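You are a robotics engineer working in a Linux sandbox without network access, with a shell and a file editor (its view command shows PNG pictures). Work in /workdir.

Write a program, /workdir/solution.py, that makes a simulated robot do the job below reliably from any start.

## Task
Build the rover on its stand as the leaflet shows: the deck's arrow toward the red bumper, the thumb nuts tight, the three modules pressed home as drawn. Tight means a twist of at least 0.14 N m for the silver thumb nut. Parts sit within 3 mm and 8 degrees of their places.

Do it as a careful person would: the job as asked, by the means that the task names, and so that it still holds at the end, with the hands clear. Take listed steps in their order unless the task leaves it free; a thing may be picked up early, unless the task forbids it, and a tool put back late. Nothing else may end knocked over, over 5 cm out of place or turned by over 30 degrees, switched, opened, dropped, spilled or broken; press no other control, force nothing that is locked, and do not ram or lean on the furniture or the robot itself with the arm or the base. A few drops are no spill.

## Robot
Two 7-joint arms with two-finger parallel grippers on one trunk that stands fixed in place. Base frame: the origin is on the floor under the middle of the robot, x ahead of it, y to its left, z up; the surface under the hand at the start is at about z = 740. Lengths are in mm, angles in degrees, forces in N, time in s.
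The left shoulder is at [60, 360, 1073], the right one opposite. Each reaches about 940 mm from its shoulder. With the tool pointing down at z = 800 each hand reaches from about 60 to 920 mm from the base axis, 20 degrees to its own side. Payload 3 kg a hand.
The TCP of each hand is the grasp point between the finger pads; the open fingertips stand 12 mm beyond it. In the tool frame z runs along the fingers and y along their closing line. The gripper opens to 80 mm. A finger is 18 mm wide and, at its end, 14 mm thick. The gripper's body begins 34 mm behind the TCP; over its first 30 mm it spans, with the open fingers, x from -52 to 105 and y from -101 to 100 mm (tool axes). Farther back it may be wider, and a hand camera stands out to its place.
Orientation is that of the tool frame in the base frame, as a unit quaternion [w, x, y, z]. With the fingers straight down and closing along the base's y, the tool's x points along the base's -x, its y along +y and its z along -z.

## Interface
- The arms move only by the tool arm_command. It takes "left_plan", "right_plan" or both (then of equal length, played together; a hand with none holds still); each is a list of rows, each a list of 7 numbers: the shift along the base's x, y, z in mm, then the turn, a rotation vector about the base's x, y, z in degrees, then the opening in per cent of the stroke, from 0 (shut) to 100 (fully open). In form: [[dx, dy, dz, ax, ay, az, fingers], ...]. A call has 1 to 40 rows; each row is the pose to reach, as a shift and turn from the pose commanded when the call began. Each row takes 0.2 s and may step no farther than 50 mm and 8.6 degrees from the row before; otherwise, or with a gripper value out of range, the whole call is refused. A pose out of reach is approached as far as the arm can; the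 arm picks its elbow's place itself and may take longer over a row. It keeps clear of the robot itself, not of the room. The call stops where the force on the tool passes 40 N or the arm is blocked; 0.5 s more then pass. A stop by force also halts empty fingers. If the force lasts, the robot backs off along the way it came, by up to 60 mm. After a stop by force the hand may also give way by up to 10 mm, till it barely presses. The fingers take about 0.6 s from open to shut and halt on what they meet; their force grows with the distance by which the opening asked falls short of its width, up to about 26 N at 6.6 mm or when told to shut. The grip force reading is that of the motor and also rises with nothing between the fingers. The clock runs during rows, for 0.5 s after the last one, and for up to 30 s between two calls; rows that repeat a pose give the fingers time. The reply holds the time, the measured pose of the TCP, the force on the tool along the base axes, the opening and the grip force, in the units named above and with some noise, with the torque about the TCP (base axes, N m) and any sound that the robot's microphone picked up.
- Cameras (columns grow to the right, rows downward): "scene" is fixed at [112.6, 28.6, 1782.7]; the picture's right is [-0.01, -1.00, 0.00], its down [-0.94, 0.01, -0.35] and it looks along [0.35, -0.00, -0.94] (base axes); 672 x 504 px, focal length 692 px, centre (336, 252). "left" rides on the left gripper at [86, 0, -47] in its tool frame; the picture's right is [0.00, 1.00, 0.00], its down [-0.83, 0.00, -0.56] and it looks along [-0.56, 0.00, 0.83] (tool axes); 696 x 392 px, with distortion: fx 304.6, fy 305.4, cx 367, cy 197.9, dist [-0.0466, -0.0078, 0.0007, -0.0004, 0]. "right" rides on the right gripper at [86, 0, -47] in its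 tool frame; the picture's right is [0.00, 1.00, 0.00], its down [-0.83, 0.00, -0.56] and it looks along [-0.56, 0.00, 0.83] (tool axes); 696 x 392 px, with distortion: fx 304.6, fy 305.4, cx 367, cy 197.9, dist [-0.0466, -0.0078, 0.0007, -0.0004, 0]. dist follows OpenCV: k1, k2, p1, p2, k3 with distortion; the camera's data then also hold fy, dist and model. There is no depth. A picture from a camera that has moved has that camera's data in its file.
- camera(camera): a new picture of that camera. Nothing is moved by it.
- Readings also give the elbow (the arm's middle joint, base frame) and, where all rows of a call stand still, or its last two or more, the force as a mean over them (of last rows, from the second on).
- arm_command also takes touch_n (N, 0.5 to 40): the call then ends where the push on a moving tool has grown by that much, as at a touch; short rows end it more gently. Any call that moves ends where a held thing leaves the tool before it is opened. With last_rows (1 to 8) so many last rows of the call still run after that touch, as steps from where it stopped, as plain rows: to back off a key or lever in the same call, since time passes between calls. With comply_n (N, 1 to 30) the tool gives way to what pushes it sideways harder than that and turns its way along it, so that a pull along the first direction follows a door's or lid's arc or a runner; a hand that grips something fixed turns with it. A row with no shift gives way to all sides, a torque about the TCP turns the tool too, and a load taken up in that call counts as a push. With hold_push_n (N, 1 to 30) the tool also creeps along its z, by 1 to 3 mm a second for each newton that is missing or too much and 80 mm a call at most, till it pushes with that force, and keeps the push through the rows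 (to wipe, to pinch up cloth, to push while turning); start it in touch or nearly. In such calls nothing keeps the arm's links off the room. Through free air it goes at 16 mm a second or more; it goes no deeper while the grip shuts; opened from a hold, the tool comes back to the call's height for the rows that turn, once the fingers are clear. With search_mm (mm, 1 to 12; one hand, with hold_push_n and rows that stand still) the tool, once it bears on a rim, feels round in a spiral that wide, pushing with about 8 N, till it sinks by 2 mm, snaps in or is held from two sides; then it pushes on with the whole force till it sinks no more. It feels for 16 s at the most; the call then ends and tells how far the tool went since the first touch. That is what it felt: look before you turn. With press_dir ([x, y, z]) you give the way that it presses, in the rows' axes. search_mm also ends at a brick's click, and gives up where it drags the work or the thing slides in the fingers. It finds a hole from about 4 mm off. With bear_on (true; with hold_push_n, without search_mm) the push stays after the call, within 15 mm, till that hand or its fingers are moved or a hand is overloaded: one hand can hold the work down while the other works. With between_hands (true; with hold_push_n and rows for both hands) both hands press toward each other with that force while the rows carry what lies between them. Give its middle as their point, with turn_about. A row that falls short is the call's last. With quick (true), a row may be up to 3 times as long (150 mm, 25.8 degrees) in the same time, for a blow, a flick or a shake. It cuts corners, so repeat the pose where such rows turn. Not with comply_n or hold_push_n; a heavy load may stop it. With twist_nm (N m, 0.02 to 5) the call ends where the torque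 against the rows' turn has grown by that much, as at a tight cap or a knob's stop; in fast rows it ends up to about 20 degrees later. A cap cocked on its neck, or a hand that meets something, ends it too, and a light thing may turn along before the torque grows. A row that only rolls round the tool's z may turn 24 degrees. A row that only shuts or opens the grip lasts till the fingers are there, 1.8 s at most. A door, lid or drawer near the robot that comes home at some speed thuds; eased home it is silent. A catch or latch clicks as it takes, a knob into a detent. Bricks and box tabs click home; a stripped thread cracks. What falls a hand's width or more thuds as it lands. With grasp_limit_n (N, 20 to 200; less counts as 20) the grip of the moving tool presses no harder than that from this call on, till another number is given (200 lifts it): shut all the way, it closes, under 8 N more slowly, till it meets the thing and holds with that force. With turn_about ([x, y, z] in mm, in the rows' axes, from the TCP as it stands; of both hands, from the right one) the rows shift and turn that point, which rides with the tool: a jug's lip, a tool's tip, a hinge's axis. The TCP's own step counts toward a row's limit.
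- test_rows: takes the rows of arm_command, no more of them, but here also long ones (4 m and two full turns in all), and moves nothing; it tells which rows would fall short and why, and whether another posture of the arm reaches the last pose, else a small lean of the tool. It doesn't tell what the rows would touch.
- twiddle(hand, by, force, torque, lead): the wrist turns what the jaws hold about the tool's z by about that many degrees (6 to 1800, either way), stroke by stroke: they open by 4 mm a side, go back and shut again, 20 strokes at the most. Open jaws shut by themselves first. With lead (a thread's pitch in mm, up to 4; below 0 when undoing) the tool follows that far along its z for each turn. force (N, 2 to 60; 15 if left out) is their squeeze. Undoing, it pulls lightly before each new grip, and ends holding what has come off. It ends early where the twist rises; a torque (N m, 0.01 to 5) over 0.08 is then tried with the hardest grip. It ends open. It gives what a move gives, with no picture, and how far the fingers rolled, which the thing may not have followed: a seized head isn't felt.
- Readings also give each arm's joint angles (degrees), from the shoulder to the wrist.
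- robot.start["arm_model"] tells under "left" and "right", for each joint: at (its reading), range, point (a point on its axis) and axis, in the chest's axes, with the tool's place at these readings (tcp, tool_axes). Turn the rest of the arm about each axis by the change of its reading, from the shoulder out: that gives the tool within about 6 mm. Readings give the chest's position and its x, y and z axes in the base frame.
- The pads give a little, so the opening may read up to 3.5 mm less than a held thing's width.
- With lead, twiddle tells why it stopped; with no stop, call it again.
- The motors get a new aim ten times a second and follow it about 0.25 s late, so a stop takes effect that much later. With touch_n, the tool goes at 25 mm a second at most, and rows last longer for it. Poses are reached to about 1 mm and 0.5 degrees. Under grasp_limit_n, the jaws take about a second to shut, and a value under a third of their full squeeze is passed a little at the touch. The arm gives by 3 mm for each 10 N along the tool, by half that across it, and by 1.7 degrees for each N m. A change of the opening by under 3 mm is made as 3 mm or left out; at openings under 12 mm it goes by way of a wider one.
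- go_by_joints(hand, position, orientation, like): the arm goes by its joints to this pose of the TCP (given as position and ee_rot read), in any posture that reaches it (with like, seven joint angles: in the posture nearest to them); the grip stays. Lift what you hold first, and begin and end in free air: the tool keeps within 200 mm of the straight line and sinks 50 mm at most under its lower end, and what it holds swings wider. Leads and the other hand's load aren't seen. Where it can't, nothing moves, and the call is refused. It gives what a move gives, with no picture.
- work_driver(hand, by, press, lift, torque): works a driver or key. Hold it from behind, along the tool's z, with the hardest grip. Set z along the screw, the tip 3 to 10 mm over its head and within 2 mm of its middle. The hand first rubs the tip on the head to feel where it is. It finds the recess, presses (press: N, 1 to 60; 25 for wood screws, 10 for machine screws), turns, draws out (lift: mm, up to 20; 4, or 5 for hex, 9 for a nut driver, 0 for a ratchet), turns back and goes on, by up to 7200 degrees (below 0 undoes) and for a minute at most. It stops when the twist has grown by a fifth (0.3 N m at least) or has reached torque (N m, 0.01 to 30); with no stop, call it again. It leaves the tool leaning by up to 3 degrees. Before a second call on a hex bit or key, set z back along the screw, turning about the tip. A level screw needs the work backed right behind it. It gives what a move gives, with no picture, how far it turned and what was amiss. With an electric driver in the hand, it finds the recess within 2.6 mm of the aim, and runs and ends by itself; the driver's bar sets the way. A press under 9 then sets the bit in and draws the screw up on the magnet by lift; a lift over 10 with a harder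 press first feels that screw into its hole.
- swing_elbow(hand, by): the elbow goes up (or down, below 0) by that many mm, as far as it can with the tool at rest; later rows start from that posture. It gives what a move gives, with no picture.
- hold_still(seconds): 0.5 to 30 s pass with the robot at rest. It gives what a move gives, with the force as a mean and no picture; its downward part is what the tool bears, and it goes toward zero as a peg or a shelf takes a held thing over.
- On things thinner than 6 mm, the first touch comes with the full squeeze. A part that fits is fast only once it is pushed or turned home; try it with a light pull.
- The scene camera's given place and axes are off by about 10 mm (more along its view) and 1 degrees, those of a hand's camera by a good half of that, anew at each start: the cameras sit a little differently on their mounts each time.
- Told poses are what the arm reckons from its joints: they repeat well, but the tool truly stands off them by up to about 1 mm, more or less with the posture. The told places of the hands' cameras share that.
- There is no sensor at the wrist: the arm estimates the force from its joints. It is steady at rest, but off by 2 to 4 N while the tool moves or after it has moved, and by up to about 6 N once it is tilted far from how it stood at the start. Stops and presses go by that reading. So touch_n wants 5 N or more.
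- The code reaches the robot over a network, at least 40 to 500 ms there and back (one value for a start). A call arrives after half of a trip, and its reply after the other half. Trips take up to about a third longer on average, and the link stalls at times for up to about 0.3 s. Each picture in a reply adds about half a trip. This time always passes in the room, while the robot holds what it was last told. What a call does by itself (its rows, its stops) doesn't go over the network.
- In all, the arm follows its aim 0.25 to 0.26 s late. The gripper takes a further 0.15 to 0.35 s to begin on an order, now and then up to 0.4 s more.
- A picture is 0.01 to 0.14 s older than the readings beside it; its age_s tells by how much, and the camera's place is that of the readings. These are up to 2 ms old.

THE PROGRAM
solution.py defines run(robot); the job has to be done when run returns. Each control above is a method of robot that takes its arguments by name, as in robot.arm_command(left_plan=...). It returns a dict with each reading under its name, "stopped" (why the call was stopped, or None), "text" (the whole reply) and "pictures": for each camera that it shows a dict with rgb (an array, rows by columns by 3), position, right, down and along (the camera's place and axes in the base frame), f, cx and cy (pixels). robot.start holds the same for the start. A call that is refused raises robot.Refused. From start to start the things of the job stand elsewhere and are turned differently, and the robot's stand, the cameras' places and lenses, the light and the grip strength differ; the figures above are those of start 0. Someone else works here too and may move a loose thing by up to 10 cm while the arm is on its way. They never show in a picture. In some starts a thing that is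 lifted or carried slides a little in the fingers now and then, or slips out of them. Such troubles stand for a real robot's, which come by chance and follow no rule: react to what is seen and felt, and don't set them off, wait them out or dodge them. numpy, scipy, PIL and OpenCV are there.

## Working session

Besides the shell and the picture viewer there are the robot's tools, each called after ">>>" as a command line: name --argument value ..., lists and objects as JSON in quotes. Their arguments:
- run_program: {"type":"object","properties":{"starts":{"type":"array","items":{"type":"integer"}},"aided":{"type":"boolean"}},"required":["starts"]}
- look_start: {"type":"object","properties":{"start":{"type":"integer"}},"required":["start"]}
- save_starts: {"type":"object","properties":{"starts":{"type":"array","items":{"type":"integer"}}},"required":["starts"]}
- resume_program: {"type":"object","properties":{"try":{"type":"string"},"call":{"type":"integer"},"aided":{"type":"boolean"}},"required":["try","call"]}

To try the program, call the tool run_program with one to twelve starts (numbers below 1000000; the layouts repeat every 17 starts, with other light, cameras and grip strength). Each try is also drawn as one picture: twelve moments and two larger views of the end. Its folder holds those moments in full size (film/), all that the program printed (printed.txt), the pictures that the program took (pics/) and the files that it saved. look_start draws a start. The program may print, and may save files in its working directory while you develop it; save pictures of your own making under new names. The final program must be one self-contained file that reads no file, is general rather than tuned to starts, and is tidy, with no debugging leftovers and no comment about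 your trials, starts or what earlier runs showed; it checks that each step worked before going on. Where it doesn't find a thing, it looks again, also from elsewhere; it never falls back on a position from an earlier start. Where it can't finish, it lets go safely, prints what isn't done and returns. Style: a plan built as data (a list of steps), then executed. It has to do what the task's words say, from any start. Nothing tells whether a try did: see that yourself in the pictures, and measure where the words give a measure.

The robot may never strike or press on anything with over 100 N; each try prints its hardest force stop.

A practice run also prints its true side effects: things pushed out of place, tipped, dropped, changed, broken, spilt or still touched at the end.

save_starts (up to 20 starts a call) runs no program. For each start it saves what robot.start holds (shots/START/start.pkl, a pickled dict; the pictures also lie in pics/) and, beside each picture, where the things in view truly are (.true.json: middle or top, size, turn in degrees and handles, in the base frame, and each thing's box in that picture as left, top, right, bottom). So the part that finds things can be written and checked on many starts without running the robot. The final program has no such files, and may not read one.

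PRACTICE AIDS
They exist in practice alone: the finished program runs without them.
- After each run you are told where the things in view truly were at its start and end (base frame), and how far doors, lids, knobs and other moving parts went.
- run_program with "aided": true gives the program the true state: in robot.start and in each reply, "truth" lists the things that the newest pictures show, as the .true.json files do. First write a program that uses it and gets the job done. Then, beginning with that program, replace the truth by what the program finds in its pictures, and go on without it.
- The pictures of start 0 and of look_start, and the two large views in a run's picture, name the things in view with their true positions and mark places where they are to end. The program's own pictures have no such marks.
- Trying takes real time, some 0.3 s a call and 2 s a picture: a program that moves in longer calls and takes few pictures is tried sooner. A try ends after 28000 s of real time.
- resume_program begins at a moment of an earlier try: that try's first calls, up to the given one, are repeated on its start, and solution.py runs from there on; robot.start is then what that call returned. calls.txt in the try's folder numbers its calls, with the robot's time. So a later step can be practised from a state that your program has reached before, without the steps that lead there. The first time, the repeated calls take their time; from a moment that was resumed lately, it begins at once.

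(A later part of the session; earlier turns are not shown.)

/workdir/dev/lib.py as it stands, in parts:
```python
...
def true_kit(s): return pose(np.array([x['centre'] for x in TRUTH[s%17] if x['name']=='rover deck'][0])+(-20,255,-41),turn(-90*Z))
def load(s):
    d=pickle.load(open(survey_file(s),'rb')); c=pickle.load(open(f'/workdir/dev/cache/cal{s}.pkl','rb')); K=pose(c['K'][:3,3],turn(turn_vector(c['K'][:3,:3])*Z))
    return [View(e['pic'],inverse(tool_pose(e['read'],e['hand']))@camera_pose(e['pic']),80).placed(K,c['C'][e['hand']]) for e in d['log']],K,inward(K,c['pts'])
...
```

```bash
cd /workdir && cat dev/src/d_fit.py dev/src/e_find.py
```

```text
# ---------------------------------------------------------------- fitting shapes to pictures

Match = namedtuple("Match", "view points pixels normals weights")


def match_edges(shape, where, view, others, reach):
    """Pairs a shape's edges with the picture's, up to reach pixels to either side."""
    shown = view.shows(view.project(outward(where, shape.edges[0])))
    index, across, sides = outline(shape, where, view.eye, others, shown)
    if len(index) < 6:
        return None
    points = outward(where, shape.edges[0][index])
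    uv = view.project(points)
    along = unit(view.project(points + 0.1 * np.cross(unit(points - view.eye), across)) - uv)
    normals = along[:, ::-1] * (-1, 1)
    normals *= np.sign(np.sum(normals * (view.project(points + 0.1 * across) - uv), 1))[:, None]
    offsets, image = np.arange(-reach - 1.5, reach + 1.6, 0.5), view.balanced
    profile = sum(sample(image, (uv + shift * along)[:, None] + offsets[:, None] * normals[:, None], cv2.INTER_CUBIC)
                  for shift in (-1, 0, 1)) / 3
    rise = (profile[:, 3:] + profile[:, 2:-1] - profile[:, 1:-2] - profile[:, :-3]) / 2
    offsets = (offsets[3:] + offsets[:-3]) / 2
    expected = unit(COLOURS[sides[:, 1]] - COLOURS[sides[:, 0]])
    rise = np.where(sides.max(1, keepdims=True) > METAL, np.einsum("ndc,nc->nd", rise, expected), length(rise))
    inner = rise[:, 1:-1]
    peaks = inner * (inner >= rise[:, 2:]) * (inner > rise[:, :-2]) * np.exp(-0.85 * (offsets[1:-1] / reach) ** 2)
    rows, best = np.arange(len(uv)), peaks.argmax(1) + 1
    before, top, after = (rise[rows, best + k] for k in (-1, 0, 1))
    shifts = offsets[best] + np.clip(0.25 * (before - after) / np.minimum(before - 2 * top + after, -1e-6), -0.5, 0.5)
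    return Match(view, shape.edges[0][index], uv + shifts[:, None] * normals, normals, ramp(top, 4, 24) * (peaks.max(1) > 0))


def edge_misses(matches, where):
    return np.concatenate([np.sum((m.view.project(outward(where, m.points)) - m.pixels) * m.normals, 1) for m in matches])


def fit(shape, start, views, others=(), doubt=(20, 30), reaches=(4, 2.5, 1.5)):
    """Moves a shape till its edges lie on the pictures', trusting start within doubt (mm, degrees).

    Gives the pose and the share of the edges that were found.
    """
    six, share = np.zeros(6), 0.0
    trust = np.diag(2 / np.repeat(doubt, 6 // len(doubt)) ** 2)
    for reach in reaches:
        matches = [m for view in views if (m := match_edges(shape, stepped(start, six), view, others, reach))]
        if not matches:
            return start, 0.0
        strengths = np.concatenate([m.weights for m in matches])
        misses = edge_misses(matches, stepped(start, six))
        rates = np.array([edge_misses(matches, stepped(start, six + 0.01 * e)) - misses for e in np.eye(6)]) / 0.01
        for scale in np.array([1, 0.6, 0.4, 0.3, 0.3]) * reach:
            weighted = rates * strengths / (1 + (misses / scale) ** 2) ** 2
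            change = -np.linalg.solve(weighted @ rates.T + trust, weighted @ misses + trust @ six)
            six, misses = six + change, misses + change @ rates
        share = np.mean(np.sqrt(strengths) * (abs(misses) < 1))
    return stepped(start, six), share


# ---------------------------------------------------------------- finding parts

RANDOM = np.random.default_rng(0)
PATCH = 96
Patch = namedtuple("Patch", "view camera gains doubled shown")
Finding = namedtuple("Finding", "score share kind pose")


def aimed_patch(view, spot, radius, others):
    """A small picture aimed at a spot: what speaks for each paint, and for edges, beyond what known bodies explain."""
    far, axes = length(spot - view.eye), view.pose[:3, :3] @ turn_onto(Z, inward(view.pose, spot))
    focal, middle = 22 * far / radius, (PATCH - 1) / 2
    steps = (np.arange(PATCH) - middle) / focal
    rays = unit(np.dstack([*np.meshgrid(steps, steps), np.ones((PATCH, PATCH))])) @ axes.T
    uv = view.project(view.eye + far * rays)
    image = sample(blur(view.balanced, max(0.6, 0.5 * view.focal[0] / focal)), uv)
    depth, behind = (a.reshape(PATCH, PATCH) for a in cast(others, view.eye, rays.reshape(-1, 3)))
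    backed = np.isfinite(BENCH.cast(view.eye, rays.reshape(-1, 3))[0]).reshape(PATCH, PATCH)
    shown = view.shows(uv) & (depth > far - 0.3 * radius)
    maps = paints(image)
    gains = (maps - np.where(backed, np.take_along_axis(maps, behind[None], 0), 0.8)) * shown
    power, direction = slopes(image)
    known = cv2.morphologyEx(np.uint8(behind + np.isfinite(depth)), cv2.MORPH_GRADIENT, np.ones((3, 3))) > 0
    doubled = direction / (power + 3 * np.sqrt(power) + 2) * shown * np.where(known, 0.3, 1)
    camera = np.array([[focal, 0, middle], [0, focal, middle], Z]) @ inverse(pose(view.eye, axes))[:3]
    return Patch(view, camera, gains, doubled, shown[PATCH // 2 - 12:PATCH // 2 + 12, PATCH // 2 - 12:PATCH // 2 + 12].mean())


def score_poses(kind, poses, patches, sigma):
    """How well the pictures speak for a part in each of these poses."""
    edges, tangents, faces, colours, drawn, telling = kind.sketches
    total = np.zeros(len(poses))
    for patch in patches:
        sight = np.einsum("nji,nj->ni", poses[:, :3, :3], patch.view.eye - poses[:, :3, 3]) - kind.shape.middle
        k = np.argmax(sight @ SIGHTS.T, 1)
        camera = np.float32(patch.camera @ poses)
        e, f = (camera[..., :3] @ points[k] + camera[..., 3:] for points in (edges, faces))
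        t = camera[..., :3] @ tangents[k]
        e, f = e[:, :2] / e[:, 2:], f[:, :2] / f[:, 2:]
        u, v = (t[:, :2] - e * t[:, 2:]).swapaxes(0, 1)
        met = nearest(blur(patch.doubled.real, sigma) + 1j * blur(patch.doubled.imag, sigma), e.swapaxes(1, 2))
        total += drawn[k] * np.mean((met.real * (v * v - u * u) - 2 * met.imag * u * v) / (u * u + v * v + 1e-6), 1)
        gains = np.array([blur(gain, sigma) for gain in patch.gains])
        total += telling[k] * nearest(gains, f.swapaxes(1, 2), colours[k]).mean(1)
    return total / (sum(patch.shown for patch in patches) + 0.1)


def best_views(views, spot, radius, others, count):
    """Near views of a spot that little hides, from directions as different as may be."""
    worth = []
    for view in views:
        probes = spot + 0.6 * radius * directions(14)
        bare = cast(others, view.eye, unit(probes - view.eye))[0] > length(spot - view.eye) - 0.3 * radius
        worth.append(ramp(np.mean(bare & view.shows(view.project(probes))), 0.3, 1) / length(spot - view.eye) ** 2)
    worth, sights, chosen = np.array(worth), np.array([view.eye - spot for view in views]), []
    while len(chosen) < count and worth.max() > 0:
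        chosen.append(worth.argmax())
        worth *= ramp(angle(sights, sights[chosen[-1]]), 1, 45)
    return [views[k] for k in chosen]


def unlike(kind, a, b):
    """How far poses b are from pose a, in mm and degrees, where the part's symmetry is granted."""
    if len(kind.alike) < len(ROUND):
        turned = np.min([apart(a @ alike, b)[1] for alike in kind.alike], 0)
    else:
        turned = np.min([angle(s * a[:3, 2], b[..., :3, 2]) for s in np.unique(np.rint(kind.alike[:, 2, 2]))], 0)
    return length(b[..., :3, 3] - a[:3, 3]), turned


def shaken(kind, poses, mm, degrees):
    """Poses shifted, and turned about the part's middle, by chance."""
    six = RANDOM.normal(size=(len(poses), 6)) * np.repeat([mm, degrees], 3) * RANDOM.uniform(0.2, 1.2, (len(poses), 1))
    return poses @ pose(kind.shape.middle) @ pose(six[:, :3], turn(six[:, 3:])) @ pose(-kind.shape.middle)


def resting_poses(kind, spot, spread, relief, count=5000):
    """Poses in which a part may lie near a spot."""
    upright = np.array([turn_onto(rest, Z) for rest in kind.rests])
    tilts = RANDOM.normal(size=(count, 3)) * RANDOM.choice([0, 0, 12, 30], (count, 1))
    chosen = (len(upright) * RANDOM.random(count) ** 1.7).astype(int)
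    axes = turn(RANDOM.uniform(0, 360, (count, 1)) * Z) @ turn(tilts) @ upright[chosen]
    poses = pose(spot + RANDOM.normal(size=(count, 3)) * spread - axes @ kind.shape.middle, axes)
    corners = carried(poses, kind.corners)
    ground = np.where(RANDOM.random((count, 1)) < 0.5, relief.at(corners), BARE_BENCH.at(corners))
    return moved(poses, (np.maximum(ground, 0) - corners[..., 2]).max(1)[:, None] * Z)


def search(kind, spot, guesses, views, others):
    """The pose of a part near a spot that the pictures speak most for."""
    radius = kind.shape.radius
    views = best_views(views, spot, min(radius, 40), others, 4)
    patches = [aimed_patch(view, spot, radius, others) for view in views]

    def leaders(poses, sigma, count):
        scores, kept = score_poses(kind, poses, patches, sigma), []
        poses = poses[np.argsort(-scores)[:20 * count]]
        while len(poses) and len(kept) < count:
            kept.append(poses[0])
            mm, degrees = unlike(kind, poses[0], poses)
            poses = poses[(mm > 0.25 * radius) | (degrees > 25)]
        return np.array(kept)

    def climb(poses, sigma, sizes):
        for size in sizes:
            brood = shaken(kind, np.repeat(poses, 50, 0), size * radius, 90 * size)
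            brood[::50] = poses
            scores = score_poses(kind, brood, patches, sigma).reshape(-1, 50)
            poses = brood[50 * np.arange(len(poses)) + scores.argmax(1)]
        return poses

    poses = leaders(climb(leaders(guesses, 1.8, 20), 1.2, (0.12, 0.09, 0.06)), 1, 4)
    if score_poses(kind, poses, patches, 0.6).max() < 0.3:
        return Finding(0, 0, kind, poses[0])
    over = pose(kind.shape.middle) @ pose(axes=turn([180 * X, 180 * Y, 180 * Z, 90 * Z, -90 * Z])) @ pose(-kind.shape.middle)
    poses = leaders(climb(np.concatenate([poses, poses[0] @ over]), 0.7, (0.08, 0.06, 0.04, 0.03, 0.02)), 0.6, 3)
    fits = [fit(kind.shape, start, views, others, (2, 5), (2.5, 1.5)) for start in poses]
    scores = score_poses(kind, np.array([where for where, _ in fits]), patches, 0.6)
    return max((Finding(score, share, kind, where) for score, (where, share) in zip(scores, fits)),
               key=lambda finding: finding.score + 0.5 * finding.share)


def identify(spot, kinds, views, others, relief):
    """Which of these kinds of part lies at a spot, and how; None if none does."""
    patches = [aimed_patch(view, spot, 14, others) for view in best_views(views, spot, 14, others, 3)]
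    if not patches:
        return None
    present = np.mean([np.maximum(patch.gains, 0).mean((1, 2)) for patch in patches], 0)
    findings = []
    for kind in kinds:
        tints = np.intersect1d(kind.shape.paint, (BLUE, YELLOW, GREEN, RED, ORANGE))
        if len(tints) and present[tints].sum() < 0.02:
            continue
        findings.append(search(kind, spot, resting_poses(kind, spot, 3 + 0.2 * kind.shape.radius, relief), views, others))
        if findings[-1].score > 1 and findings[-1].share > 0.66:
            break
    return max(filter(credible, findings), key=lambda finding: finding.share + 0.3 * finding.score, default=None)


def confirm(kind, where, views, others, doubt=(3, 6)):
    """The finding that comes of fitting a part where it is thought to be; None where no picture shows the place."""
    spot, radius = outward(where, kind.shape.middle), kind.shape.radius
    views = best_views(views, spot, min(radius, 30), others, 4)
    if not views:
        return None
    where, share = fit(kind.shape, where, views, others, doubt, (5, 2.5, 1.5))
    patches = [aimed_patch(view, spot, radius, others) for view in views]
    return Finding(score_poses(kind, where[None], patches, 0.6)[0], share, kind, where)


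def credible(finding):
    small = finding.kind.shape.radius < 20
    return finding.score > (0.36 if small else 0.7) and finding.share > (0.62 if small else 0.52)


class Relief:
    """The heights of the workplace, in cells of a millimetre."""

    ORIGIN, SIZE = np.array([-700, -330]), (1460, 830)

    def __init__(self, heights=None):
        self.heights = np.full(self.SIZE[::-1], -200, np.float32) if heights is None else heights

    def at(self, points):
        return nearest(self.heights, points[..., :2] - self.ORIGIN)

    @cached_property
    def wider(self):
        """The relief with everything in it widened, by each of several margins."""
        reliefs, heights, reached = {}, self.heights, 0
        for margin in (1, 2, 4, 6, 10, 15, 22):
            heights, reached = grow(heights, margin - reached), margin
            reliefs[margin] = Relief(heights)
        return reliefs

    def plus(self, bodies):
        heights = self.heights.copy()
        for shape, where in bodies:
            corners = outward(where, list(itertools.product(*zip(shape.low, shape.high))))[:, :2] - self.ORIGIN
            (left, top), (right, bottom) = np.clip([corners.min(0), corners.max(0) + 2], 0, self.SIZE).astype(int)
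            rows, cols = (grid.ravel() for grid in np.mgrid[top:bottom, left:right])
            eye = np.r_[corners.mean(0) + self.ORIGIN, 1e6]
            for k in range(0, len(rows), 20000):
                cells = rows[k:k + 20000], cols[k:k + 20000]
                rays = unit(np.c_[np.transpose(cells[::-1]) + self.ORIGIN, 0 * cells[0]] - eye)
                heights[cells] = np.maximum(heights[cells], eye[2] + rays[:, 2] * cast([(shape, where)], eye, rays)[0])
        return Relief(heights)


BARE_BENCH = Relief().plus([(BENCH, np.eye(4))])


def odd_spots(views, bodies, centre, radius):
    """Places, the plainest first, where the pictures agree on something that the known bodies don't explain."""
    low, high = TABLE.centre - TABLE.half + (30, 3, 0), TABLE.centre + TABLE.half - (40, 230, 0)
    low, high = np.maximum(low, centre - radius), np.minimum(high, centre + radius)
    if (high - low)[:2].min() < 10:
        return []
    grid = np.stack(np.meshgrid(np.arange(low[0], high[0], 4), np.arange(low[1], high[1], 4), (5, 13, 22, 32)), -1)
    ground = BARE_BENCH.plus(bodies).at(grid)
    grid[..., 2] += np.where(ndimage.minimum_filter(ground, (7, 7, 1)) > 20, np.minimum(ground, 80), BARE_BENCH.at(grid))
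    votes, weights = 0, 0.3
    for view in views:
        uv = view.project(grid)
        weight = view.shows(uv) * (1 - nearest(view.cover(bodies, 5), uv)) * np.minimum(250 / length(grid - view.eye), 1.1) ** 4
        votes, weights = votes + weight * nearest(view.busy, uv / 2), weights + weight
    odd = ndimage.gaussian_filter(votes / weights, (1.2, 1.2, 0))
    odd += 0.5 * ndimage.gaussian_filter(odd, (3, 3, 0))
    peaks = (odd == ndimage.maximum_filter(odd, (7, 7, 9))) & (odd > 0.3)
    order = np.argsort(-odd[peaks])
    return list(zip(grid[peaks][order], odd[peaks][order]))


def locate_leaflet(points):
    """The slanted board behind the mat, from the points that were seen on it."""
    points = points[(points[:, 1] > 130) & (points[:, 2] > 8) & (abs(points[:, 0]) < 450)]
    best = (12, [])
    for yaw, slope in itertools.product(range(-20, 21), range(35, 76, 5)):
        axes = turn(yaw * Z) @ turn(slope * X)
        local = points @ axes
        level = np.median(local[:, 2]) if len(points) else 0
        flat = local[abs(local[:, 2] - level) < 2.5]
        if len(flat) > best[0]:
            middle = np.percentile(flat[:, 0], (2, 98)).mean(), 160 - level / np.tan(np.radians(slope)), level
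            best = (len(flat), [(LEAFLET, pose(axes @ middle, axes))])
    return best[1]


def locate_clutter(views):
    """Large coloured things that lie on the table beside the mat."""
    cell = 10
    low, high = TABLE.centre - TABLE.half, TABLE.centre + TABLE.half
    grid = np.dstack(np.meshgrid(np.arange(low[0], high[0], cell), np.arange(low[1], 400, cell), 15.0))
    votes, count = 0, 0.1
    for view in views:
        uv = view.project(grid)
        colours = sample(view.balanced, uv)
        votes, count = votes + view.shows(uv) * (colours.min(2) < 0.55 * colours.max(2)), count + view.shows(uv)
    labels, _ = ndimage.label((votes / count > 0.6) & (BARE_BENCH.at(grid) < 1))
    large = (labels > 0) & (np.bincount(labels.ravel())[labels] > 120)
    strips = [grid[run][:, 0] for run in ndimage.find_objects(ndimage.label(large, [(0, 1, 0)] * 3)[0])]
    solids = [box(MIXED, (2 * cell, cell * (len(strip) + 1), 50), strip.mean(0)) for strip in strips]
    return [(Shape(solids, step=20), np.eye(4))] if solids else []
```

```bash
cd /workdir && cat dev/src/f_arm.py dev/src/g_plan.py dev/lib.py dev/t_plan.py
```

```text
# ---------------------------------------------------------------- the arms

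class Linkage:
    """The kinematics of one arm, for many postures at once."""

    def __init__(self, start, side):
        model, chest = start["arm_model"][side], pose(start["chest position"], np.transpose(start["chest axes"]))
        self.zero, self.points = np.array(model["at"]), outward(chest, model["point"])
        self.axes = unit(model["axis"]) @ chest[:3, :3].T
        self.tool = tool_pose(start, side)
        self.low, self.high = np.array(model["range"], float).T
        self.low[3], self.low[5], self.high[3] = 27, -26, 176

    def forward(self, joints):
        """Tool poses, and how they change with each joint (in units of 200 mm and of radians)."""
        axes, at, spins, pivots = np.eye(3)[None], np.zeros((len(joints), 3)), [], []
        for axis, point, change in zip(self.axes, self.points, np.radians(joints - self.zero).T[..., None, None]):
            pivots.append(at + axes @ point)
            cross = np.cross(np.eye(3), axis)
            axes = axes @ (np.eye(3) + np.sin(change) * cross + (1 - np.cos(change)) * (cross @ cross))
            spins.append(axes @ axis)
            at = pivots[-1] - axes @ point
        tools, spins = pose(at, axes) @ self.tool, np.stack(spins, 1)
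        sweeps = np.cross(spins, tools[:, None, :3, 3] - np.stack(pivots, 1)) / 200
        return tools, np.concatenate([sweeps, spins], 2)

    def solve(self, tools):
        """Elbow-up postures for tool poses, and how strained they are: from 0, infinite where out of reach."""
        wrists = tools[:, :3, 3] - 200 * tools[:, :3, 2] - self.points[0]
        bearing = np.degrees(np.arctan2(wrists[:, 1], wrists[:, 0]))
        yaw = np.degrees(np.arctan2(-tools[:, 1, 0] - tools[:, 0, 1], tools[:, 1, 1] - tools[:, 0, 0]))
        way = np.sign(self.axes[0, 2])
        joints = np.tile([0.0, 15, 0, 120, 0, 45, 0], (len(tools), 1))
        joints[:, 0], joints[:, 6] = way * bearing, way * (bearing - yaw)
        ease = np.array([1, 1, 0.05, 1, 1, 1, 1])[:, None]
        for _ in range(10):
            reached, rates = self.forward(joints)
            miss = difference(reached, tools) / np.repeat([200, np.degrees(1)], 3)
            push = np.linalg.solve(rates.swapaxes(1, 2) @ (ease * rates) + 1e-3 * np.eye(6), miss[..., None])
            change = np.degrees(ease * rates @ push)[..., 0]
            joints += change * np.minimum(1, 25 / (abs(change).max(1, keepdims=True) + 1e-9))
        middle = (self.low[6] + self.high[6]) / 2
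        joints[:, 6] = (joints[:, 6] - middle + 180) % 360 + middle - 180
        room = np.minimum(joints - self.low, self.high - joints).min(1)
        strain = ramp(room, 25, 6) ** 2 + ramp(abs(joints[:, 4]), 45, 80) ** 2 + ramp(abs(joints[:, 2]), 10, 30)
        fine = (room > 6) & (length(miss) < 0.01) & (abs(joints[:, 4]) < 80) & (abs(joints[:, 2]) < 30)
        return joints, np.where(fine, strain, np.inf)


def tool_pose(readings, side):
    w, x, y, z = readings[side + "_ee_rot"]
    return pose(readings[side + "_position"], Rotation.from_quat([x, y, z, w]).as_matrix())


def tool_axes(yaw, lean=0):
    """Fingers down; the camera looks toward yaw, and more steeply as lean grows."""
    return turn(yaw * Z) @ turn((180 + lean) * Y)


def backed_off(tools, far):
    return tools @ pose(-far * Z)


class Setback(Exception):
    """Something didn't go as planned, and has to be tried anew."""


class Arm:
    """One arm with its hand and camera. Its poses are in the frame that it has been given."""

    def __init__(self, robot, side):
        self.robot, self.side, self.outside = robot, side, 1 if side == "left" else -1
        self.linkage = Linkage(robot.start, side)
        self.reply, self.commanded, self.jaws = robot.start, tool_pose(robot.start, side), STROKE
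        self.mount = inverse(self.commanded) @ camera_pose(robot.start["pictures"][side])
        self.frame, self.correction = np.eye(4), np.eye(4)

    def reading(self, name):
        return np.array(self.reply[f"{self.side}_{name}"], float)

    @property
    def tool(self):
        return inverse(self.frame) @ tool_pose(self.reply, self.side)

    @property
    def aim(self):
        return inverse(self.frame) @ self.commanded

    def strain(self, tools):
        """How awkward these tool poses are for this arm; infinite where it can't take them."""
        tools = self.frame @ tools
        crossing = np.maximum(-self.outside * tools[:, 1, 3], -self.outside * backed_off(tools, 150)[:, 1, 3])
        return self.linkage.solve(tools)[1] + np.where(crossing < 280, ramp(crossing, 0, 280) ** 2, np.inf)

    def play(self, poses, jaws=None, **guards):
        """Takes the tool through poses, with one opening or one for each; tells whether it went all the way."""
        openings = np.broadcast_to(np.clip(self.jaws if jaws is None else jaws, 0, STROKE), len(poses))
        for first in range(0, len(poses), 40):
            part = self.frame @ np.array(poses[first:first + 40])
            rows = np.c_[difference(self.commanded, part), 100 * openings[first:first + 40] / STROKE]
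            self.reply = self.robot.arm_command(**{f"{self.side}_plan": rows.tolist()}, **guards)
            self.commanded, self.jaws = part[-1], rows[-1, 6] * STROKE / 100
            if self.reply["stopped"] or "out of reach" in self.reply["text"]:
                self.commanded = tool_pose(self.reply, self.side)
                return False
        return True

    def slide(self, goal, step=35, **guards):
        """Goes straight to a pose, so many mm a row, and slower at the end."""
        six = difference(self.aim, goal)
        count = int(np.ceil(max(length(six[:3]) / step, length(six[3:]) / 7, 1)))
        shares = np.r_[np.arange(1, count), count - 0.3, count] / count
        return self.play(stepped(self.aim, shares[:, None] * six), **guards)

    def set_jaws(self, opening):
        self.play([self.aim] * 3, opening)
        return self.reading("opening")

    def posture(self, goal):
        joints, strain = self.linkage.solve((self.frame @ goal)[None])
        return np.clip(joints[0], self.linkage.low + 2, self.linkage.high - 2)

    def swing(self, goal):
        """Goes to a pose by the joints, and ends with the elbow up."""
        target = self.frame @ goal
        x, y, z, w = Rotation.from_matrix(target[:3, :3]).as_quat().tolist()
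        self.reply = self.robot.go_by_joints(hand=self.side, position=target[:3, 3].tolist(), orientation=[w, x, y, z],
                                             like=self.posture(goal).tolist())
        arrived = not self.reply["stopped"] and max(apart(self.tool, goal)) < 4
        self.commanded = target if arrived else tool_pose(self.reply, self.side)
        return arrived

    def settle(self, goal):
        """Creeps to a pose till the tool is measured there; the aim then differs by what the joints stick."""
        self.slide(goal, 6)
        for _ in range(4):
            miss = difference(self.tool, goal)
            if length(miss[:2]) < 0.3:
                break
            self.play([stepped(self.aim, 0.8 * miss)])

    def viewpoint(self, spot, far, axes):
        """The tool pose, with these axes, from which the camera looks at a spot."""
        camera = self.mount @ self.correction
        return pose(spot - axes @ outward(camera, (0, -0.1 * far, far)), axes)

    def look(self):
        self.reply = self.robot.hold_still(seconds=0.5)
        picture = self.robot.camera(camera=self.side)["pictures"][self.side]
        return View(picture, self.mount, self.reading("opening")).placed(self.frame, self.correction)


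# ---------------------------------------------------------------- planning grasps

Reach = namedtuple("Reach", "cost tool gap")
Transfer = namedtuple("Transfer", "cost arm width pick put")


def shell(shape, step):
    """Points all over a shape, its corners among them."""
    points = []
    for solid in shape.solids:
        ticks = [np.linspace(-1, 1, int(np.ceil(2 * half / step)) + 1) for half in solid.half]
        cube = np.array([p for p in itertools.product(*ticks) if max(map(abs, p[:2])) == 1 or p[2] == 1])
        if solid.axis == 2:
            cube = cube[(cube[:, 2] == 1) | (np.arange(len(cube)) % 5 == 0)]
            cube[:, :2] /= np.maximum(length(cube[:, :2]), 1)[:, None]
        points.append(solid.centre + cube * solid.half)
    points = np.concatenate(points)
    return points[shape.distance(points + 0.1 * Z) > -0.05]


FINGER_SHELL, PALM_SHELL = shell(FINGER, 6), shell(PALM, 13)


def finger_points(tools, openings):
    openings = np.broadcast_to(openings, len(tools))[:, None]
    return np.concatenate([carried(tools @ finger, FINGER_SHELL) for finger in finger_poses(openings)], 1)


def headroom(relief, points):
    return (points[..., 2] - relief.at(points)).min(-1)


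def crowding(relief, tools, openings):
    """How tight these poses are for the hand: 0 with room all round, infinite where it would touch."""
    costs = np.zeros(len(tools))
    palm = carried(tools, PALM_SHELL)
    costs[headroom(relief.wider[6], palm) < 3] = np.inf
    free = np.flatnonzero(costs == 0)
    fingers = finger_points(tools[free], np.broadcast_to(openings, len(tools))[free])
    low = headroom(relief.wider[1], fingers)
    costs[free] = (np.where(low > 1.2, 0.4 * ramp(low, 3, 1.2), np.inf) + 0.5 * ramp(headroom(relief.wider[10], palm[free]), 10, 2)
                   + 1.2 * (headroom(relief.wider[2], fingers) < 1) + 0.5 * (headroom(relief.wider[4], fingers) < 1))
    return np.where(palm[..., 0].max(1) < TABLE.centre[0] + TABLE.half[0] - 40, costs, np.inf)


def slant(downward):
    """The cost of a tool that doesn't point straight down, from the downward part of its axis."""
    return np.where(downward > 0.34, (np.degrees(np.arccos(np.clip(downward, -1, 1))) / 45) ** 2, np.inf)


def best_reaches(relief, arms, tools, widths, costs):
    """For each arm and each row of alternative tool poses: the best of them, and how far the jaws can open there."""
    rows, cols = np.nonzero(np.isfinite(costs))
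    flat, gaps = tools[rows, cols], np.array([7, 4.5, 2.5])
    tight = np.array([extra + crowding(relief, flat, np.minimum(widths[rows] + 2 * gap, STROKE))
                      for gap, extra in zip(gaps, (0, 0.15, 0.6))])
    gap, total = np.zeros(costs.shape), np.full(costs.shape, np.inf)
    gap[rows, cols], total[rows, cols] = gaps[tight.argmin(0)], costs[rows, cols] + tight.min(0)
    for back in (12, 28, 50):
        live = np.isfinite(total)
        total[live] += 0.3 * crowding(relief, backed_off(tools[live], back), (widths[:, None] + 2 * gap)[live])
    live, reaches = np.isfinite(total), []
    for arm in arms:
        mine = total.copy()
        if live.any():
            mine[live] += np.maximum(arm.strain(tools[live]), arm.strain(moved(backed_off(tools[live], 50), 60 * Z)))
        best = np.arange(len(tools)), mine.argmin(1)
        reaches.append(Reach(mine[best], tools[best], gap[best]))
    return reaches


def best_transfer(kind, start, goals, relief, arms, enough=12.0):
    """The best way for one hand to take a part from a pose to one of the goals, which are listed by preference."""
    grasps = kind.grasps
    starts, ends = start @ kind.alike, (np.array(goals)[:, None] @ kind.alike[:len(ROUND)]).reshape(-1, 4, 4)
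    picks, puts = (slant(-grasps.tools[:, :3, 2] @ poses[:, 2, :3].T) for poses in (starts, ends))
    picks = picks + 3 * (grasps.tools[:, :3, 1] @ starts[:, 2, :3].T) ** 2 * (len(kind.alike) > 2)
    puts = 1.3 * puts + np.repeat(0.25 * np.arange(len(goals)), len(ends) // len(goals))
    bounds, best = grasps.costs + picks.min(1) + puts.min(1), None
    order, batch = np.argsort(bounds), max(12, 300 // len(ends))
    for number in range(10):
        chosen, order = order[:batch * (1 + number):1 + number], order[batch * (1 + number):]
        if not len(chosen) or bounds[chosen[0]] > (best.cost - 0.15 if best else enough):
            break
        tools, widths = grasps.tools[chosen, None], grasps.widths[chosen]
        taking = best_reaches(relief, arms, starts @ tools, widths, picks[chosen])
        hopeless = np.where(np.isfinite(np.min([reach.cost for reach in taking], 0)), 0, np.inf)
        leaving = best_reaches(relief, arms, ends @ tools, widths, puts[chosen] + hopeless[:, None])
        for arm, pick, put in zip(arms, taking, leaving):
            costs = grasps.costs[chosen] + pick.cost + put.cost + 0.15 * arms.index(arm)
            k = costs.argmin()
            if costs[k] < (best.cost if best else enough):
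                best = Transfer(costs[k], arm, widths[k], *(Reach(*(column[k] for column in r)) for r in (pick, put)))
    return best


def lowered(kind, where, relief):
    """A part's pose once it has come straight down onto what is under it."""
    return moved(where, -headroom(relief, outward(where, kind.skin)) * Z)


def free_places(kind, relief):
    """Level places, clear of the rover and of other things, where a part can be set down."""
    around = np.array([r * turn(a) @ X for r in np.linspace(0, 1, 5) for a in ROUND])
    mat = [(x, y, MAT_TOP) for x in range(-340, 341, 20) for y in (-155, -135, -115, -45) if y < -100 or abs(x) > 190]
    tops = [(x, y, MAT_TOP + 22) for x, y in BLOCKS if kind.shape.radius < 35]
    places = np.array(mat + 4 * tops, float)
    return places[relief.wider[10].at(places[:, None] + (kind.shape.radius + 8) * around).max(1) < places[:, 2] + 1]


def best_stopover(kind, start, goals, relief, arms, later=None):
    """The best way to set a part down so that a new grasp takes it to its goal, or at least nearer to upright."""
    places, options = free_places(kind, relief), []
    for rest in kind.rests if len(places) else []:
        for trial in range(14):
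            tilt = turn(RANDOM.choice([0, 14]) * turn(RANDOM.choice(range(0, 360, 90)) * Z) @ X) if trial > 3 else np.eye(3)
            axes = turn(RANDOM.choice(range(0, 360, 15)) * Z) @ tilt @ turn_onto(rest, Z)
            stop = lowered(kind, pose(RANDOM.choice(places) - axes @ kind.shape.middle, axes), relief)
            first = best_transfer(kind, start, [stop], relief, arms)
            if first:
                second = best_transfer(kind, stop, goals, later or relief, arms)
                onward = second.cost if second else 12 + angle(rest, Z) / 15
                options.append((first.cost + onward + angle(tilt[2], Z) / 20, first))
            if sum(cost < 12 for cost, _ in options) >= 3:
                break
        if any(cost < 12 for cost, _ in options):
            break
    return min(options, key=lambda option: option[0], default=(0, None))[1]


def way_out(kind, where, tool, width, relief):
    """The least shift that brings a grasped part out from under whatever hangs over it."""
    shifts = np.array([3 * Z] + [3 * Z + far * turn(a) @ X for far in (3, 6, 10, 15, 22, 30) for a in ROUND])
    points = carried(moved(where, shifts), kind.skin)
    covered = np.mean(points[..., 2] < relief.wider[1].at(points), 1)
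    blocked = np.isinf(crowding(relief, moved(tool, shifts), width))
    return shifts[np.argmin(np.maximum(covered, 0.01) + 0.002 * length(shifts) + blocked)]
import glob,pickle,time,sys,os
os.environ['OMP_NUM_THREADS']=os.environ['OPENBLAS_NUM_THREADS']='1'
for _f in sorted(glob.glob('/workdir/dev/src/*.py')): exec(compile(open(_f).read(),_f,'exec'))
np.set_printoptions(precision=2,suppress=True,linewidth=170)
def survey_file(s): return glob.glob(f'/workdir/runs/00[78]_start{s or 17}/survey.pkl')[0]
def save(name,ims,cols,sc=1):
    ims=[cv2.resize(np.clip(i,0,255).astype(np.uint8),None,fx=sc,fy=sc,interpolation=cv2.INTER_CUBIC if sc>1 else cv2.INTER_AREA) for i in ims]
    ims=[i if i.ndim==3 else np.dstack([i]*3) for i in ims]
    h=max(i.shape[0] for i in ims); w=max(i.shape[1] for i in ims)
    W=np.zeros((h*((len(ims)+cols-1)//cols),w*cols,3),np.uint8)
    for k,i in enumerate(ims): W[h*(k//cols):h*(k//cols)+i.shape[0],w*(k%cols):w*(k%cols)+i.shape[1]]=i
    cv2.imwrite('/workdir/v/'+name+'.jpg',W[...,::-1],[1,92])
TRUTH=pickle.load(open('/workdir/dev/truth.pkl','rb'))
NAMES={'wheel drive':'wheel drive','rover battery':'battery','motor driver':'motor driver','rover controller':'controller','range sensor':'range sensor','silver thumb nut':'thumb nut','deck spacer':'spacer','rover deck':'deck'}
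def true_kit(s): return pose(np.array([x['centre'] for x in TRUTH[s%17] if x['name']=='rover deck'][0])+(-20,255,-41),turn(-90*Z))
def load(s):
    d=pickle.load(open(survey_file(s),'rb')); c=pickle.load(open(f'/workdir/dev/cache/cal{s}.pkl','rb')); K=pose(c['K'][:3,3],turn(turn_vector(c['K'][:3,:3])*Z))
    return [View(e['pic'],inverse(tool_pose(e['read'],e['hand']))@camera_pose(e['pic']),80).placed(K,c['C'][e['hand']]) for e in d['log']],K,inward(K,c['pts'])
def crop(v,spot,half,bodies=(),size=360,others=()):
    """aimed crop with outlines of bodies"""
    spot=np.array(spot,float); far=length(spot-v.eye); ax=v.pose[:3,:3]@turn_onto(Z,inward(v.pose,spot)); f=size/2*far/half
    st=(np.arange(size)-(size-1)/2)/f; rays=np.dstack([*np.meshgrid(st,st),np.ones((size,size))])@ax.T
    im=np.clip(sample(v.balanced,v.project(v.eye+far*rays),cv2.INTER_CUBIC),0,255); im=(255*(im/255)**.8).astype(np.uint8)
    for sh,P in bodies:
        k=outline(sh,P,v.eye,[b for b in list(bodies)+list(others) if b[1] is not P])[0]; c=(outward(P,sh.edges[0][k])-v.eye)@ax
        for q in c[:,:2]/c[:,2:]*f+(size-1)/2:
            if abs(q).max()<5000: cv2.circle(im,tuple(np.rint(q*8).astype(int).tolist()),6,(255,0,255),-1,cv2.LINE_AA,3)
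    return im
def load4():
    K=true_kit(0); out=[]
    for h,H in (('l','left'),('r','right')):
        x=pickle.load(open(f'/workdir/dev/cal_{h}.pkl','rb'))['x']
        for f in sorted(glob.glob(f'/workdir/runs/004_start0/{h}[0-9]*.pkl')):
            d=pickle.load(open(f,'rb')); r=[v for k,v in d.items() if isinstance(v,dict) and H+'_position' in v][0]
            out.append(View(d['pic'],inverse(tool_pose(r,H))@camera_pose(d['pic']),80).placed(K,nudge(x)))
    return out,K
from lib import *
class Rb: pass
GOALS={'wheel drive':[[pose((x,y,52.7),turn((y<0)*180*Z))] for x,y in POCKETS],'battery':[[pose((0,0,51.5))]],'spacer':[[pose((x,y,54+h)) for h in (1,7,14,22)] for x,y in STUDS],'deck':[[pose((0,0,69))]],
'thumb nut':[[pose((x,y,79))] for x,y in STUDS],'controller':[[pose((78,0,79.3))]],'motor driver':[[pose((-78,0,79.6))]],'range sensor':[[pose((0,0,119))]]}
for s in eval(sys.argv[1]):
    vs,K,pts=load(s); rb=Rb(); rb.start=pickle.load(open(f'../shots/{s}/start.pkl','rb')); arms=[Arm(rb,h) for h in ('left','right')]
    for a in arms: a.frame=K
    R0=BARE_BENCH.plus([(FIXTURES,np.eye(4))]+locate_leaflet(pts)+locate_clutter(vs)); del vs
    th=[[n,p,0] for n,p in pickle.load(open(f'cache/found{s}.pkl','rb'))]+[['deck',pose(DECK_ON_RAILS),0]]; out=[]; t0=time.time()
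    for n,gs in GOALS.items():
        for g in gs:
            c=sorted([t for t in th if t[0]==n and not t[2]],key=lambda t:length(t[1][:2,3]))
            if not c: continue
            for t in c:
                R=R0.plus([(KINDS[u[0]].shape,u[1]) for u in th if u is not t]); tr=best_transfer(KINDS[n],t[1],g,R,arms); tag=''
                if tr: break
            if not tr: tt=time.time(); tr=best_stopover(KINDS[n],t[1],g,R,arms); tag=f'STOP{time.time()-tt:.0f}s'
            if tag or tr.cost>3 or len(sys.argv)>2: out.append(f"{n[:3]}({t[1][0,3]:.0f},{t[1][1,3]:.0f},t{angle(t[1][:3,2],Z):.0f}){tag} "+(f"{tr.arm.side[0]} c{tr.cost:.1f} w{tr.width:.0f} {angle(tr.pick.tool[:3,2],-Z):.0f}/{angle(tr.put.tool[:3,2],-Z):.0f}" if tr else 'NONE'))
            t[1]=g[0]; t[2]=1
    print(s,f'{time.time()-t0:.0f}s','; '.join(out),flush=True)
print({n:len(k.grasps.costs) for n,k in KINDS.items()})
```

View /workdir/start0/pics/000_scene.png

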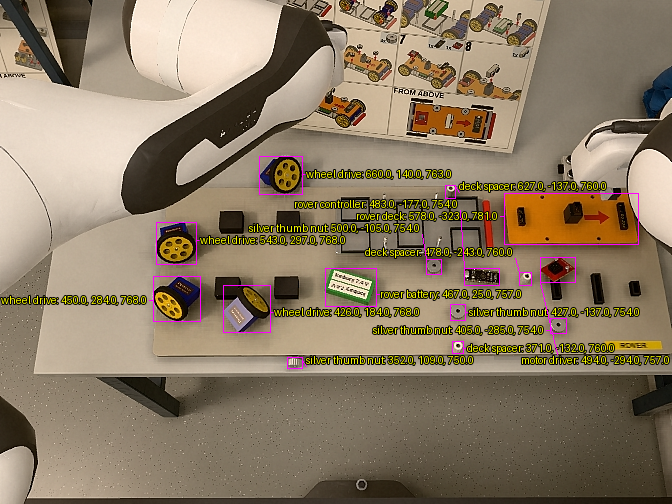

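```bash
cd /workdir/dev && cat > t_list.py <<'E'
from lib import *
for s in range(17):
    f=pickle.load(open(f'cache/found{s}.pkl','rb')); K=true_kit(s)
    out=[]
    for n,p in sorted(f,key=lambda t:t[0]):
        up=p[2,:3]
        if n in('spacer','thumb nut') and abs(up[2])>.97 and (up[2]>0 or n=='spacer') and not (abs(p[0,3])<150 and abs(p[1,3])<100): continue
        out.append(f"{n[:3]}({p[0,3]:.0f},{p[1,3]:.0f},{p[2,3]:.0f}|{up[0]:.1f},{up[1]:.1f},{up[2]:.1f})".replace('-0.0','0').replace('0.0','0').replace('1.0','1').replace('0.','.'))
    print(s,K[:2,3].astype(int),' '.join(out))
E
python t_list.py; cat x_base.py; cat x_survey.py
```

```text
0 [558 -68] bat(-93,-91,18|0,0,1) con(111,-75,17|-.1,0,1) mot(227,-65,18|-.5,0,.9) ran(272,114,7|1,0,0) spa(70,69,19|0,0,1) thu(-177,-206,10|.4,.9,0) thu(38,-58,14|0,0,1) whe(-367,-7,25|0,.4,.9) whe(-213,107,19|0,.6,.8) whe(-257,-136,25|0,.4,.9) whe(-348,-101,25|0,.4,.9)
1 [458  82] bat(-57,-89,17|0,0,1) con(89,-127,19|-.1,0,1) mot(224,-124,19|0,.1,1) ran(408,-132,12|1,-.1,-.2) thu(-120,-203,7|-.3,.1,.9) thu(-1,-201,11|.8,.1,.6) thu(314,-203,9|.2,.3,.9) whe(-367,-162,24|0,.4,.9) whe(-293,80,24|0,.4,.9) whe(-307,-60,24|0,.4,.9) whe(-190,-95,40|0,0,1)
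2 [458  32] bat(-25,-164,18|0,0,1) con(249,-93,18|0,0,1) mot(401,-47,10|0,0,1) ran(422,-131,6|1,0,0) spa(44,-74,20|0,0,1) spa(143,-81,20|0,0,1) thu(-106,-207,10|.3,.9,0) thu(172,-202,9|.8,-.1,.6) thu(10,77,14|0,-.1,1) whe(-198,96,17|0,.6,.8) whe(-387,-109,22|.2,.5,.8) whe(-285,-35,24|0,.4,.9) whe(-194,-176,24|0,.4,.9)
3 [658  32] bat(-233,91,16|.1,-.2,1) con(445,-122,9|0,0,1) mot(117,82,18|0,0,1) ran(301,104,11|.9,0,-.5) spa(53,97,8|-.8,-.6,0) thu(342,-208,10|1,.3,0) thu(27,-65,14|0,0,1) whe(-372,-119,25|0,.4,.9) whe(-168,-35,32|1,.2,0) whe(-318,-6,25|0,.4,.9) whe(-190,-95,41|0,0,1)
4 [508  82] bat(-46,-99,17|0,0,1) con(453,-121,11|0,0,1) mot(319,-100,18|.5,0,.9) ran(430,-54,8|1,0,0) spa(110,98,6|-1,-.3,0) thu(101,-206,11|-1,.3,0) thu(185,-202,10|-.7,.1,.7) thu(-25,-201,10|-.7,.4,.6) whe(-329,116,17|0,.6,.8) whe(-178,-142,25|0,.4,.9) whe(-232,20,28|.2,.4,.9) whe(-257,-176,24|0,.4,.9)
5 [608 -68] bat(-10,-178,17|0,0,1) con(121,121,10|-.1,0,1) mot(230,-53,17|-.5,0,.9) ran(415,-105,7|1,0,-.1) thu(-219,-207,10|-1,-.3,0) whe(-199,119,18|0,.6,.8) whe(-96,-94,25|0,.4,.9) whe(-227,-144,24|0,.4,.9) whe(-361,-40,24|0,.4,.9)
6 [558 -18] bat(-82,-137,17|0,0,1) con(60,97,8|.7,0,.7) mot(222,-96,22|0,0,1) ran(405,-115,9|1,0,-.1) spa(132,-85,20|0,0,1) thu(-161,-202,9|.1,-.7,.7) thu(-3,93,7|-.3,-.2,.9) whe(-191,131,16|0,.4,.9) whe(-352,-133,24|0,.4,.9) whe(-264,74,24|0,.4,.9) whe(-182,11,40|0,0,1)
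7 [658  32] bat(-122,-173,17|0,0,1) con(281,-61,14|.7,0,.7) mot(122,-84,18|0,0,1) ran(430,-88,5|1,0,-.1) spa(90,70,19|0,0,1) thu(25,57,14|0,0,1) whe(-165,105,17|0,.6,.8) whe(-317,-181,24|0,.4,.9) whe(-360,29,25|0,.4,.9) whe(-190,-94,41|.1,0,1)
8 [508 -18] bat(-76,-174,18|0,0,1) con(76,96,15|0,.3,1) mot(294,-132,19|-.5,0,.9) ran(407,-13,10|1,0,-.1) spa(137,77,21|0,0,1) whe(-236,-149,25|0,.4,.9) whe(-225,80,25|.1,.4,.9) whe(-292,-133,26|0,.4,.9) whe(-171,-29,31|1,.2,0)
9 [558  32] bat(-73,-160,18|0,0,1) con(285,-96,22|0,0,1) mot(210,-60,18|0,0,1) ran(368,-96,15|1,0,0) spa(78,-69,20|0,0,1) thu(303,-204,8|-.2,.3,.9) thu(344,-202,10|.6,-.5,.6) thu(73,-201,10|.2,.8,.6) thu(16,62,13|0,0,1) whe(-190,105,18|0,.6,.8) whe(-152,24,31|.6,.2,.8) whe(-171,-147,25|0,.4,.9) whe(-383,-38,23|.1,.5,.9)
10 [558 -18] bat(-31,-111,18|0,0,1) con(252,-51,20|.1,0,1) mot(434,-64,12|0,0,1) spa(97,76,21|0,0,-1) thu(2,-207,11|0,-1,0) thu(124,-203,9|-.1,.3,.9) whe(-342,96,17|0,.6,.8) whe(-169,-185,24|-.1,.4,.9) whe(-148,7,24|0,.4,.9) whe(-181,126,23|1,.2,0)
11 [508  32] bat(-107,-108,18|0,0,1) con(427,-114,9|0,0,1) mot(255,109,10|0,0,1) ran(219,-58,14|1,0,0) spa(60,84,19|0,0,1) whe(-206,74,23|0,.3,1) whe(-253,-20,25|0,.4,.9) whe(-179,-147,25|0,.4,.9) whe(-337,44,25|0,.4,.9)
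12 [558 -68] bat(-197,92,15|.3,-.1,1) con(156,-72,17|0,0,1) mot(408,-96,10|0,0,1) ran(349,-120,15|1,.1,0) spa(101,83,19|0,0,1) spa(304,97,5|1,.2,0) spa(31,99,6|-.9,.3,0) thu(-195,-205,11|-1,.1,0) whe(-280,-13,40|0,-.1,1) whe(-95,-145,25|0,.4,.9) whe(-158,35,32|.7,.2,.7) whe(-289,72,25|0,.4,.9)
13 [ 508 -118] bat(-52,-175,17|0,0,1) con(457,-28,9|0,0,1) mot(272,119,11|0,0,1) ran(237,-68,15|1,0,0) thu(-7,-64,14|0,0,1) whe(-210,71,23|0,.3,1) whe(-199,-119,40|.1,-.1,1) whe(-316,106,18|0,.6,.8) whe(-310,-125,25|0,.4,.9)
14 [458  32] bat(-186,-178,18|0,0,1) con(285,-96,21|0,0,1) mot(193,-107,18|-.5,0,.9) ran(207,104,11|1,.1,-.2) thu(24,-59,14|0,0,1) thu(8,81,13|0,0,1) whe(-176,-56,29|.3,.3,.9) whe(-4,-177,24|0,.4,.9) whe(-317,-44,25|0,.4,.9) whe(-195,66,23|0,.3,1)
15 [508  32] bat(-270,-178,18|0,0,1) con(260,-99,17|0,.1,1) mot(76,-92,18|0,0,1) ran(404,-89,7|1,0,-.2) thu(4,91,10|-.1,-.7,.7) whe(-109,-182,24|0,.4,.9) whe(-267,107,18|-.2,.6,.8) whe(-271,-27,25|0,.4,.9) whe(-370,17,25|0,.4,.9)
16 [558 -18] bat(-102,-106,17|0,0,1) con(217,91,9|0,0,1) mot(412,-21,10|0,0,1) ran(302,-67,17|1,0,-.2) spa(53,78,20|0,0,1) thu(15,-63,13|0,0,1) thu(351,-201,10|-.8,-.1,.6) whe(-220,-15,30|-.5,.3,.8) whe(-207,87,22|0,.3,1) whe(-372,7,24|0,.4,.9) whe(-340,-131,25|0,.4,.9)
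import numpy as np, cv2, pickle, time, os
from scipy.spatial.transform import Rotation as Rot
DOWN=np.diag([-1.,1,-1])
def Rz(d): return Rot.from_euler('z',d,degrees=True).as_matrix()
def Ry(d): return Rot.from_euler('y',d,degrees=True).as_matrix()
def Rx(d): return Rot.from_euler('x',d,degrees=True).as_matrix()
class B:
    def __init__(s,robot):
        s.r=robot; s.last=robot.start; s.n=0; s.op={'left':100,'right':100}
    def pose(s,h):
        q=s.last[h+'_ee_rot']; return np.array(s.last[h+'_position']),Rot.from_quat([q[1],q[2],q[3],q[0]]).as_matrix()
    def move(s,h,p,R,op=None,step=45,**kw):
        p0,R0=s.pose(h); d=np.array(p,float)-p0; rv=Rot.from_matrix(R@R0.T).as_rotvec(degrees=True)
        n=int(max(1,np.ceil(np.linalg.norm(d)/step),np.ceil(np.linalg.norm(rv)/8)))
        if op is not None: s.op[h]=op
        rows=[[*(d*(i+1)/n),*(rv*(i+1)/n),s.op[h]] for i in range(n)]
        rows=[[float(x) for x in r] for r in rows]
        t=time.time()
        s.last=s.r.arm_command(**{h+'_plan':rows+[rows[-1]]},**kw)
        print('move',h,np.round(p,1),'->',s.last[h+'_position'],s.last['stopped'],s.last[h+'_joint angles'],list(s.last.get('pictures',{})),'real %.2f'%(time.time()-t))
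        return s.last
    def snap(s,h,name):
        t=time.time()
        r=s.r.camera(camera=h)
        pickle.dump({'pic':r['pictures'][h],'read':{k:v for k,v in s.last.items() if k!='pictures'},'truth':r.get('truth'),'hand':h},open(name+'.pkl','wb'))
        print('snap',name,'real %.2f'%(time.time()-t))
        return r
    def look(s,h,target,dist,yaw=0,tilt=0,name=None):
        R=Rz(yaw)@Ry(tilt)@DOWN
        cam=np.array(target)-dist*(R@np.array([-.5623,0,.8269]))
        s.move(h,cam-R@np.array([86,0,-47.]),R)
        if name: return s.snap(h,name)

import pickle,time
OUT=open('log.txt','w')
def say(*a): print(*a,file=OUT,flush=True)
def rest(r): return [l for l in r['text'].split('\n') if not l.startswith(('left_','right_','chest','time_s'))]
class A:
    def __init__(s,robot,h):
        s.r=robot; s.h=h; s.read(robot.start); s.aim=s.tool; s.sign=1 if h=='left' else -1; s.sh=np.array([60,360*s.sign,1073.])
    def read(s,r):
        s.last=r; s.tool=pose(r[s.h+'_position'],Rotation.from_quat(r[s.h+'_ee_rot'],scalar_first=True).as_matrix()); s.q=np.array(r[s.h+'_joint angles'])
    def rows(s,ps): return [[*map(float,difference(s.aim,p)),100] for p in ps]
    def az(s,P):
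        d=P[:3,3]-207*P[:3,2]-s.sh; return np.degrees(np.arctan2(d[1],d[0]))
    def roll(s,P): return (s.sign*(lean_and_yaw(P[:3,:3])[1]-s.az(P))+225)%360-225
    def go(s,P,hold=1,**k):
        want=s.sign*(s.roll(P)-s.q[6])+s.az(P)-s.az(s.aim); sw=(lean_and_yaw(P[:3,:3])[1]-lean_and_yaw(s.aim[:3,:3])[1]+180)%360-180
        ps=glide(s.aim,P,rounds=round((want-sw)/360))
        while ps:
            c,ps=ps[:20],ps[20:]
            s.read(s.r.arm_command(**{s.h+'_plan':s.rows(c+[c[-1]]*hold)},**k)); s.aim=c[-1]
            if s.last['stopped'] or apart(s.aim,s.tool)[0]>3 or apart(s.aim,s.tool)[1]>2:
                say('short',s.h,np.round(apart(s.aim,s.tool),1),s.last['stopped'],s.q,rest(s.last)); s.aim=s.tool; break
    def snap(s):
        r=s.r.camera(camera=s.h); p=r['pictures'][s.h]; LOG.append(dict(pic=p,hand=s.h,aim=s.aim,truth=r.get('truth'),read={k:v for k,v in s.last.items() if k!='pictures'})); return View(p,s.h,80,np.eye(4))
    def reset(s,how):
        q=s.q.copy(); t=time.time(); e=s.last[s.h+'_elbow']; P=s.tool
        try:
            if how: s.read(s.r.swing_elbow(hand=s.h,by=200))
            else: s.read(s.r.go_by_joints(hand=s.h,position=s.last[s.h+'_position'],orientation=s.last[s.h+'_ee_rot'],like=[float(-s.sign*s.az(s.tool)),float(q[1]),0,float(q[3]),0,float(q[5]),float(s.roll(s.tool))]))
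        except s.r.Refused as ex: say('refused',ex)
        say('reset',how,q,'->',s.q,e,s.last[s.h+'_elbow'],np.round(difference(P,s.tool),1),round(time.time()-t,1),rest(s.last)); s.aim=s.tool
LOG=[]
def run(robot):
    t0=time.time()
    arms={h:A(robot,h) for h in ('left','right')}; vs=[]
    for h,s in (('left',1),('right',-1)):
        arms[h].go(pose((520,s*220,1120),tool_axes(0,18)))
    vs=[a.snap() for a in arms.values()]
    t=time.time(); K,sc=locate_kit(vs); say('kit',K[:3,3],turn_vector(K[:3,:3]),sc,time.time()-t)
    for h,s in (('left',-1),('right',1)):
        a=arms[h]; o=arms['right' if h=='left' else 'left']; o.go(pose((400,s*400,1100),tool_axes(0)))
        for x,y,yaw,lean in [(150,-60,-70,5),(380,-30,-60,10),(360,-140,0,28),(200,-140,0,12),(50,-140,0,28),(20,0,80,10),(180,-130,90,10),(330,20,100,10),(370,90,160,28),(210,90,180,16),(50,100,180,28),(230,-60,170,20)]:
            R=K[:3,:3]@tool_axes(90+s*yaw,lean); cam=outward(K,(s*x,y,15))-230*R@np.array([-.5623,0,.8269])
            a.go(pose(cam-R@np.array([86,0,-48.]),R)); a.snap(); say(h,x,y,yaw,a.q,round(a.roll(a.tool)))
        a.reset(s>0)
    say('survey real',time.time()-t0)
    pickle.dump(dict(log=LOG,K=K,model=robot.start['arm_model']),open('survey.pkl','wb'))
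    a=arms['right']; rng=np.random.default_rng()
    for k in range(7):
        at=(rng.uniform(260,750),rng.uniform(-330,100),960); yaw=rng.uniform(-90,190); lean=rng.choice([-45,45])
        if at[0]>K[0,3]+60: at=(K[0,3],at[1],at[2])
        a.go(pose(at,tool_axes(yaw,0))); a.reset(k%2); a.go(pose(at,tool_axes(yaw,lean))); say('tilt',np.round(at),round(yaw),lean,a.q,round(a.roll(a.tool)),a.last['right_elbow']); a.go(pose(at,tool_axes(yaw,0)))
```

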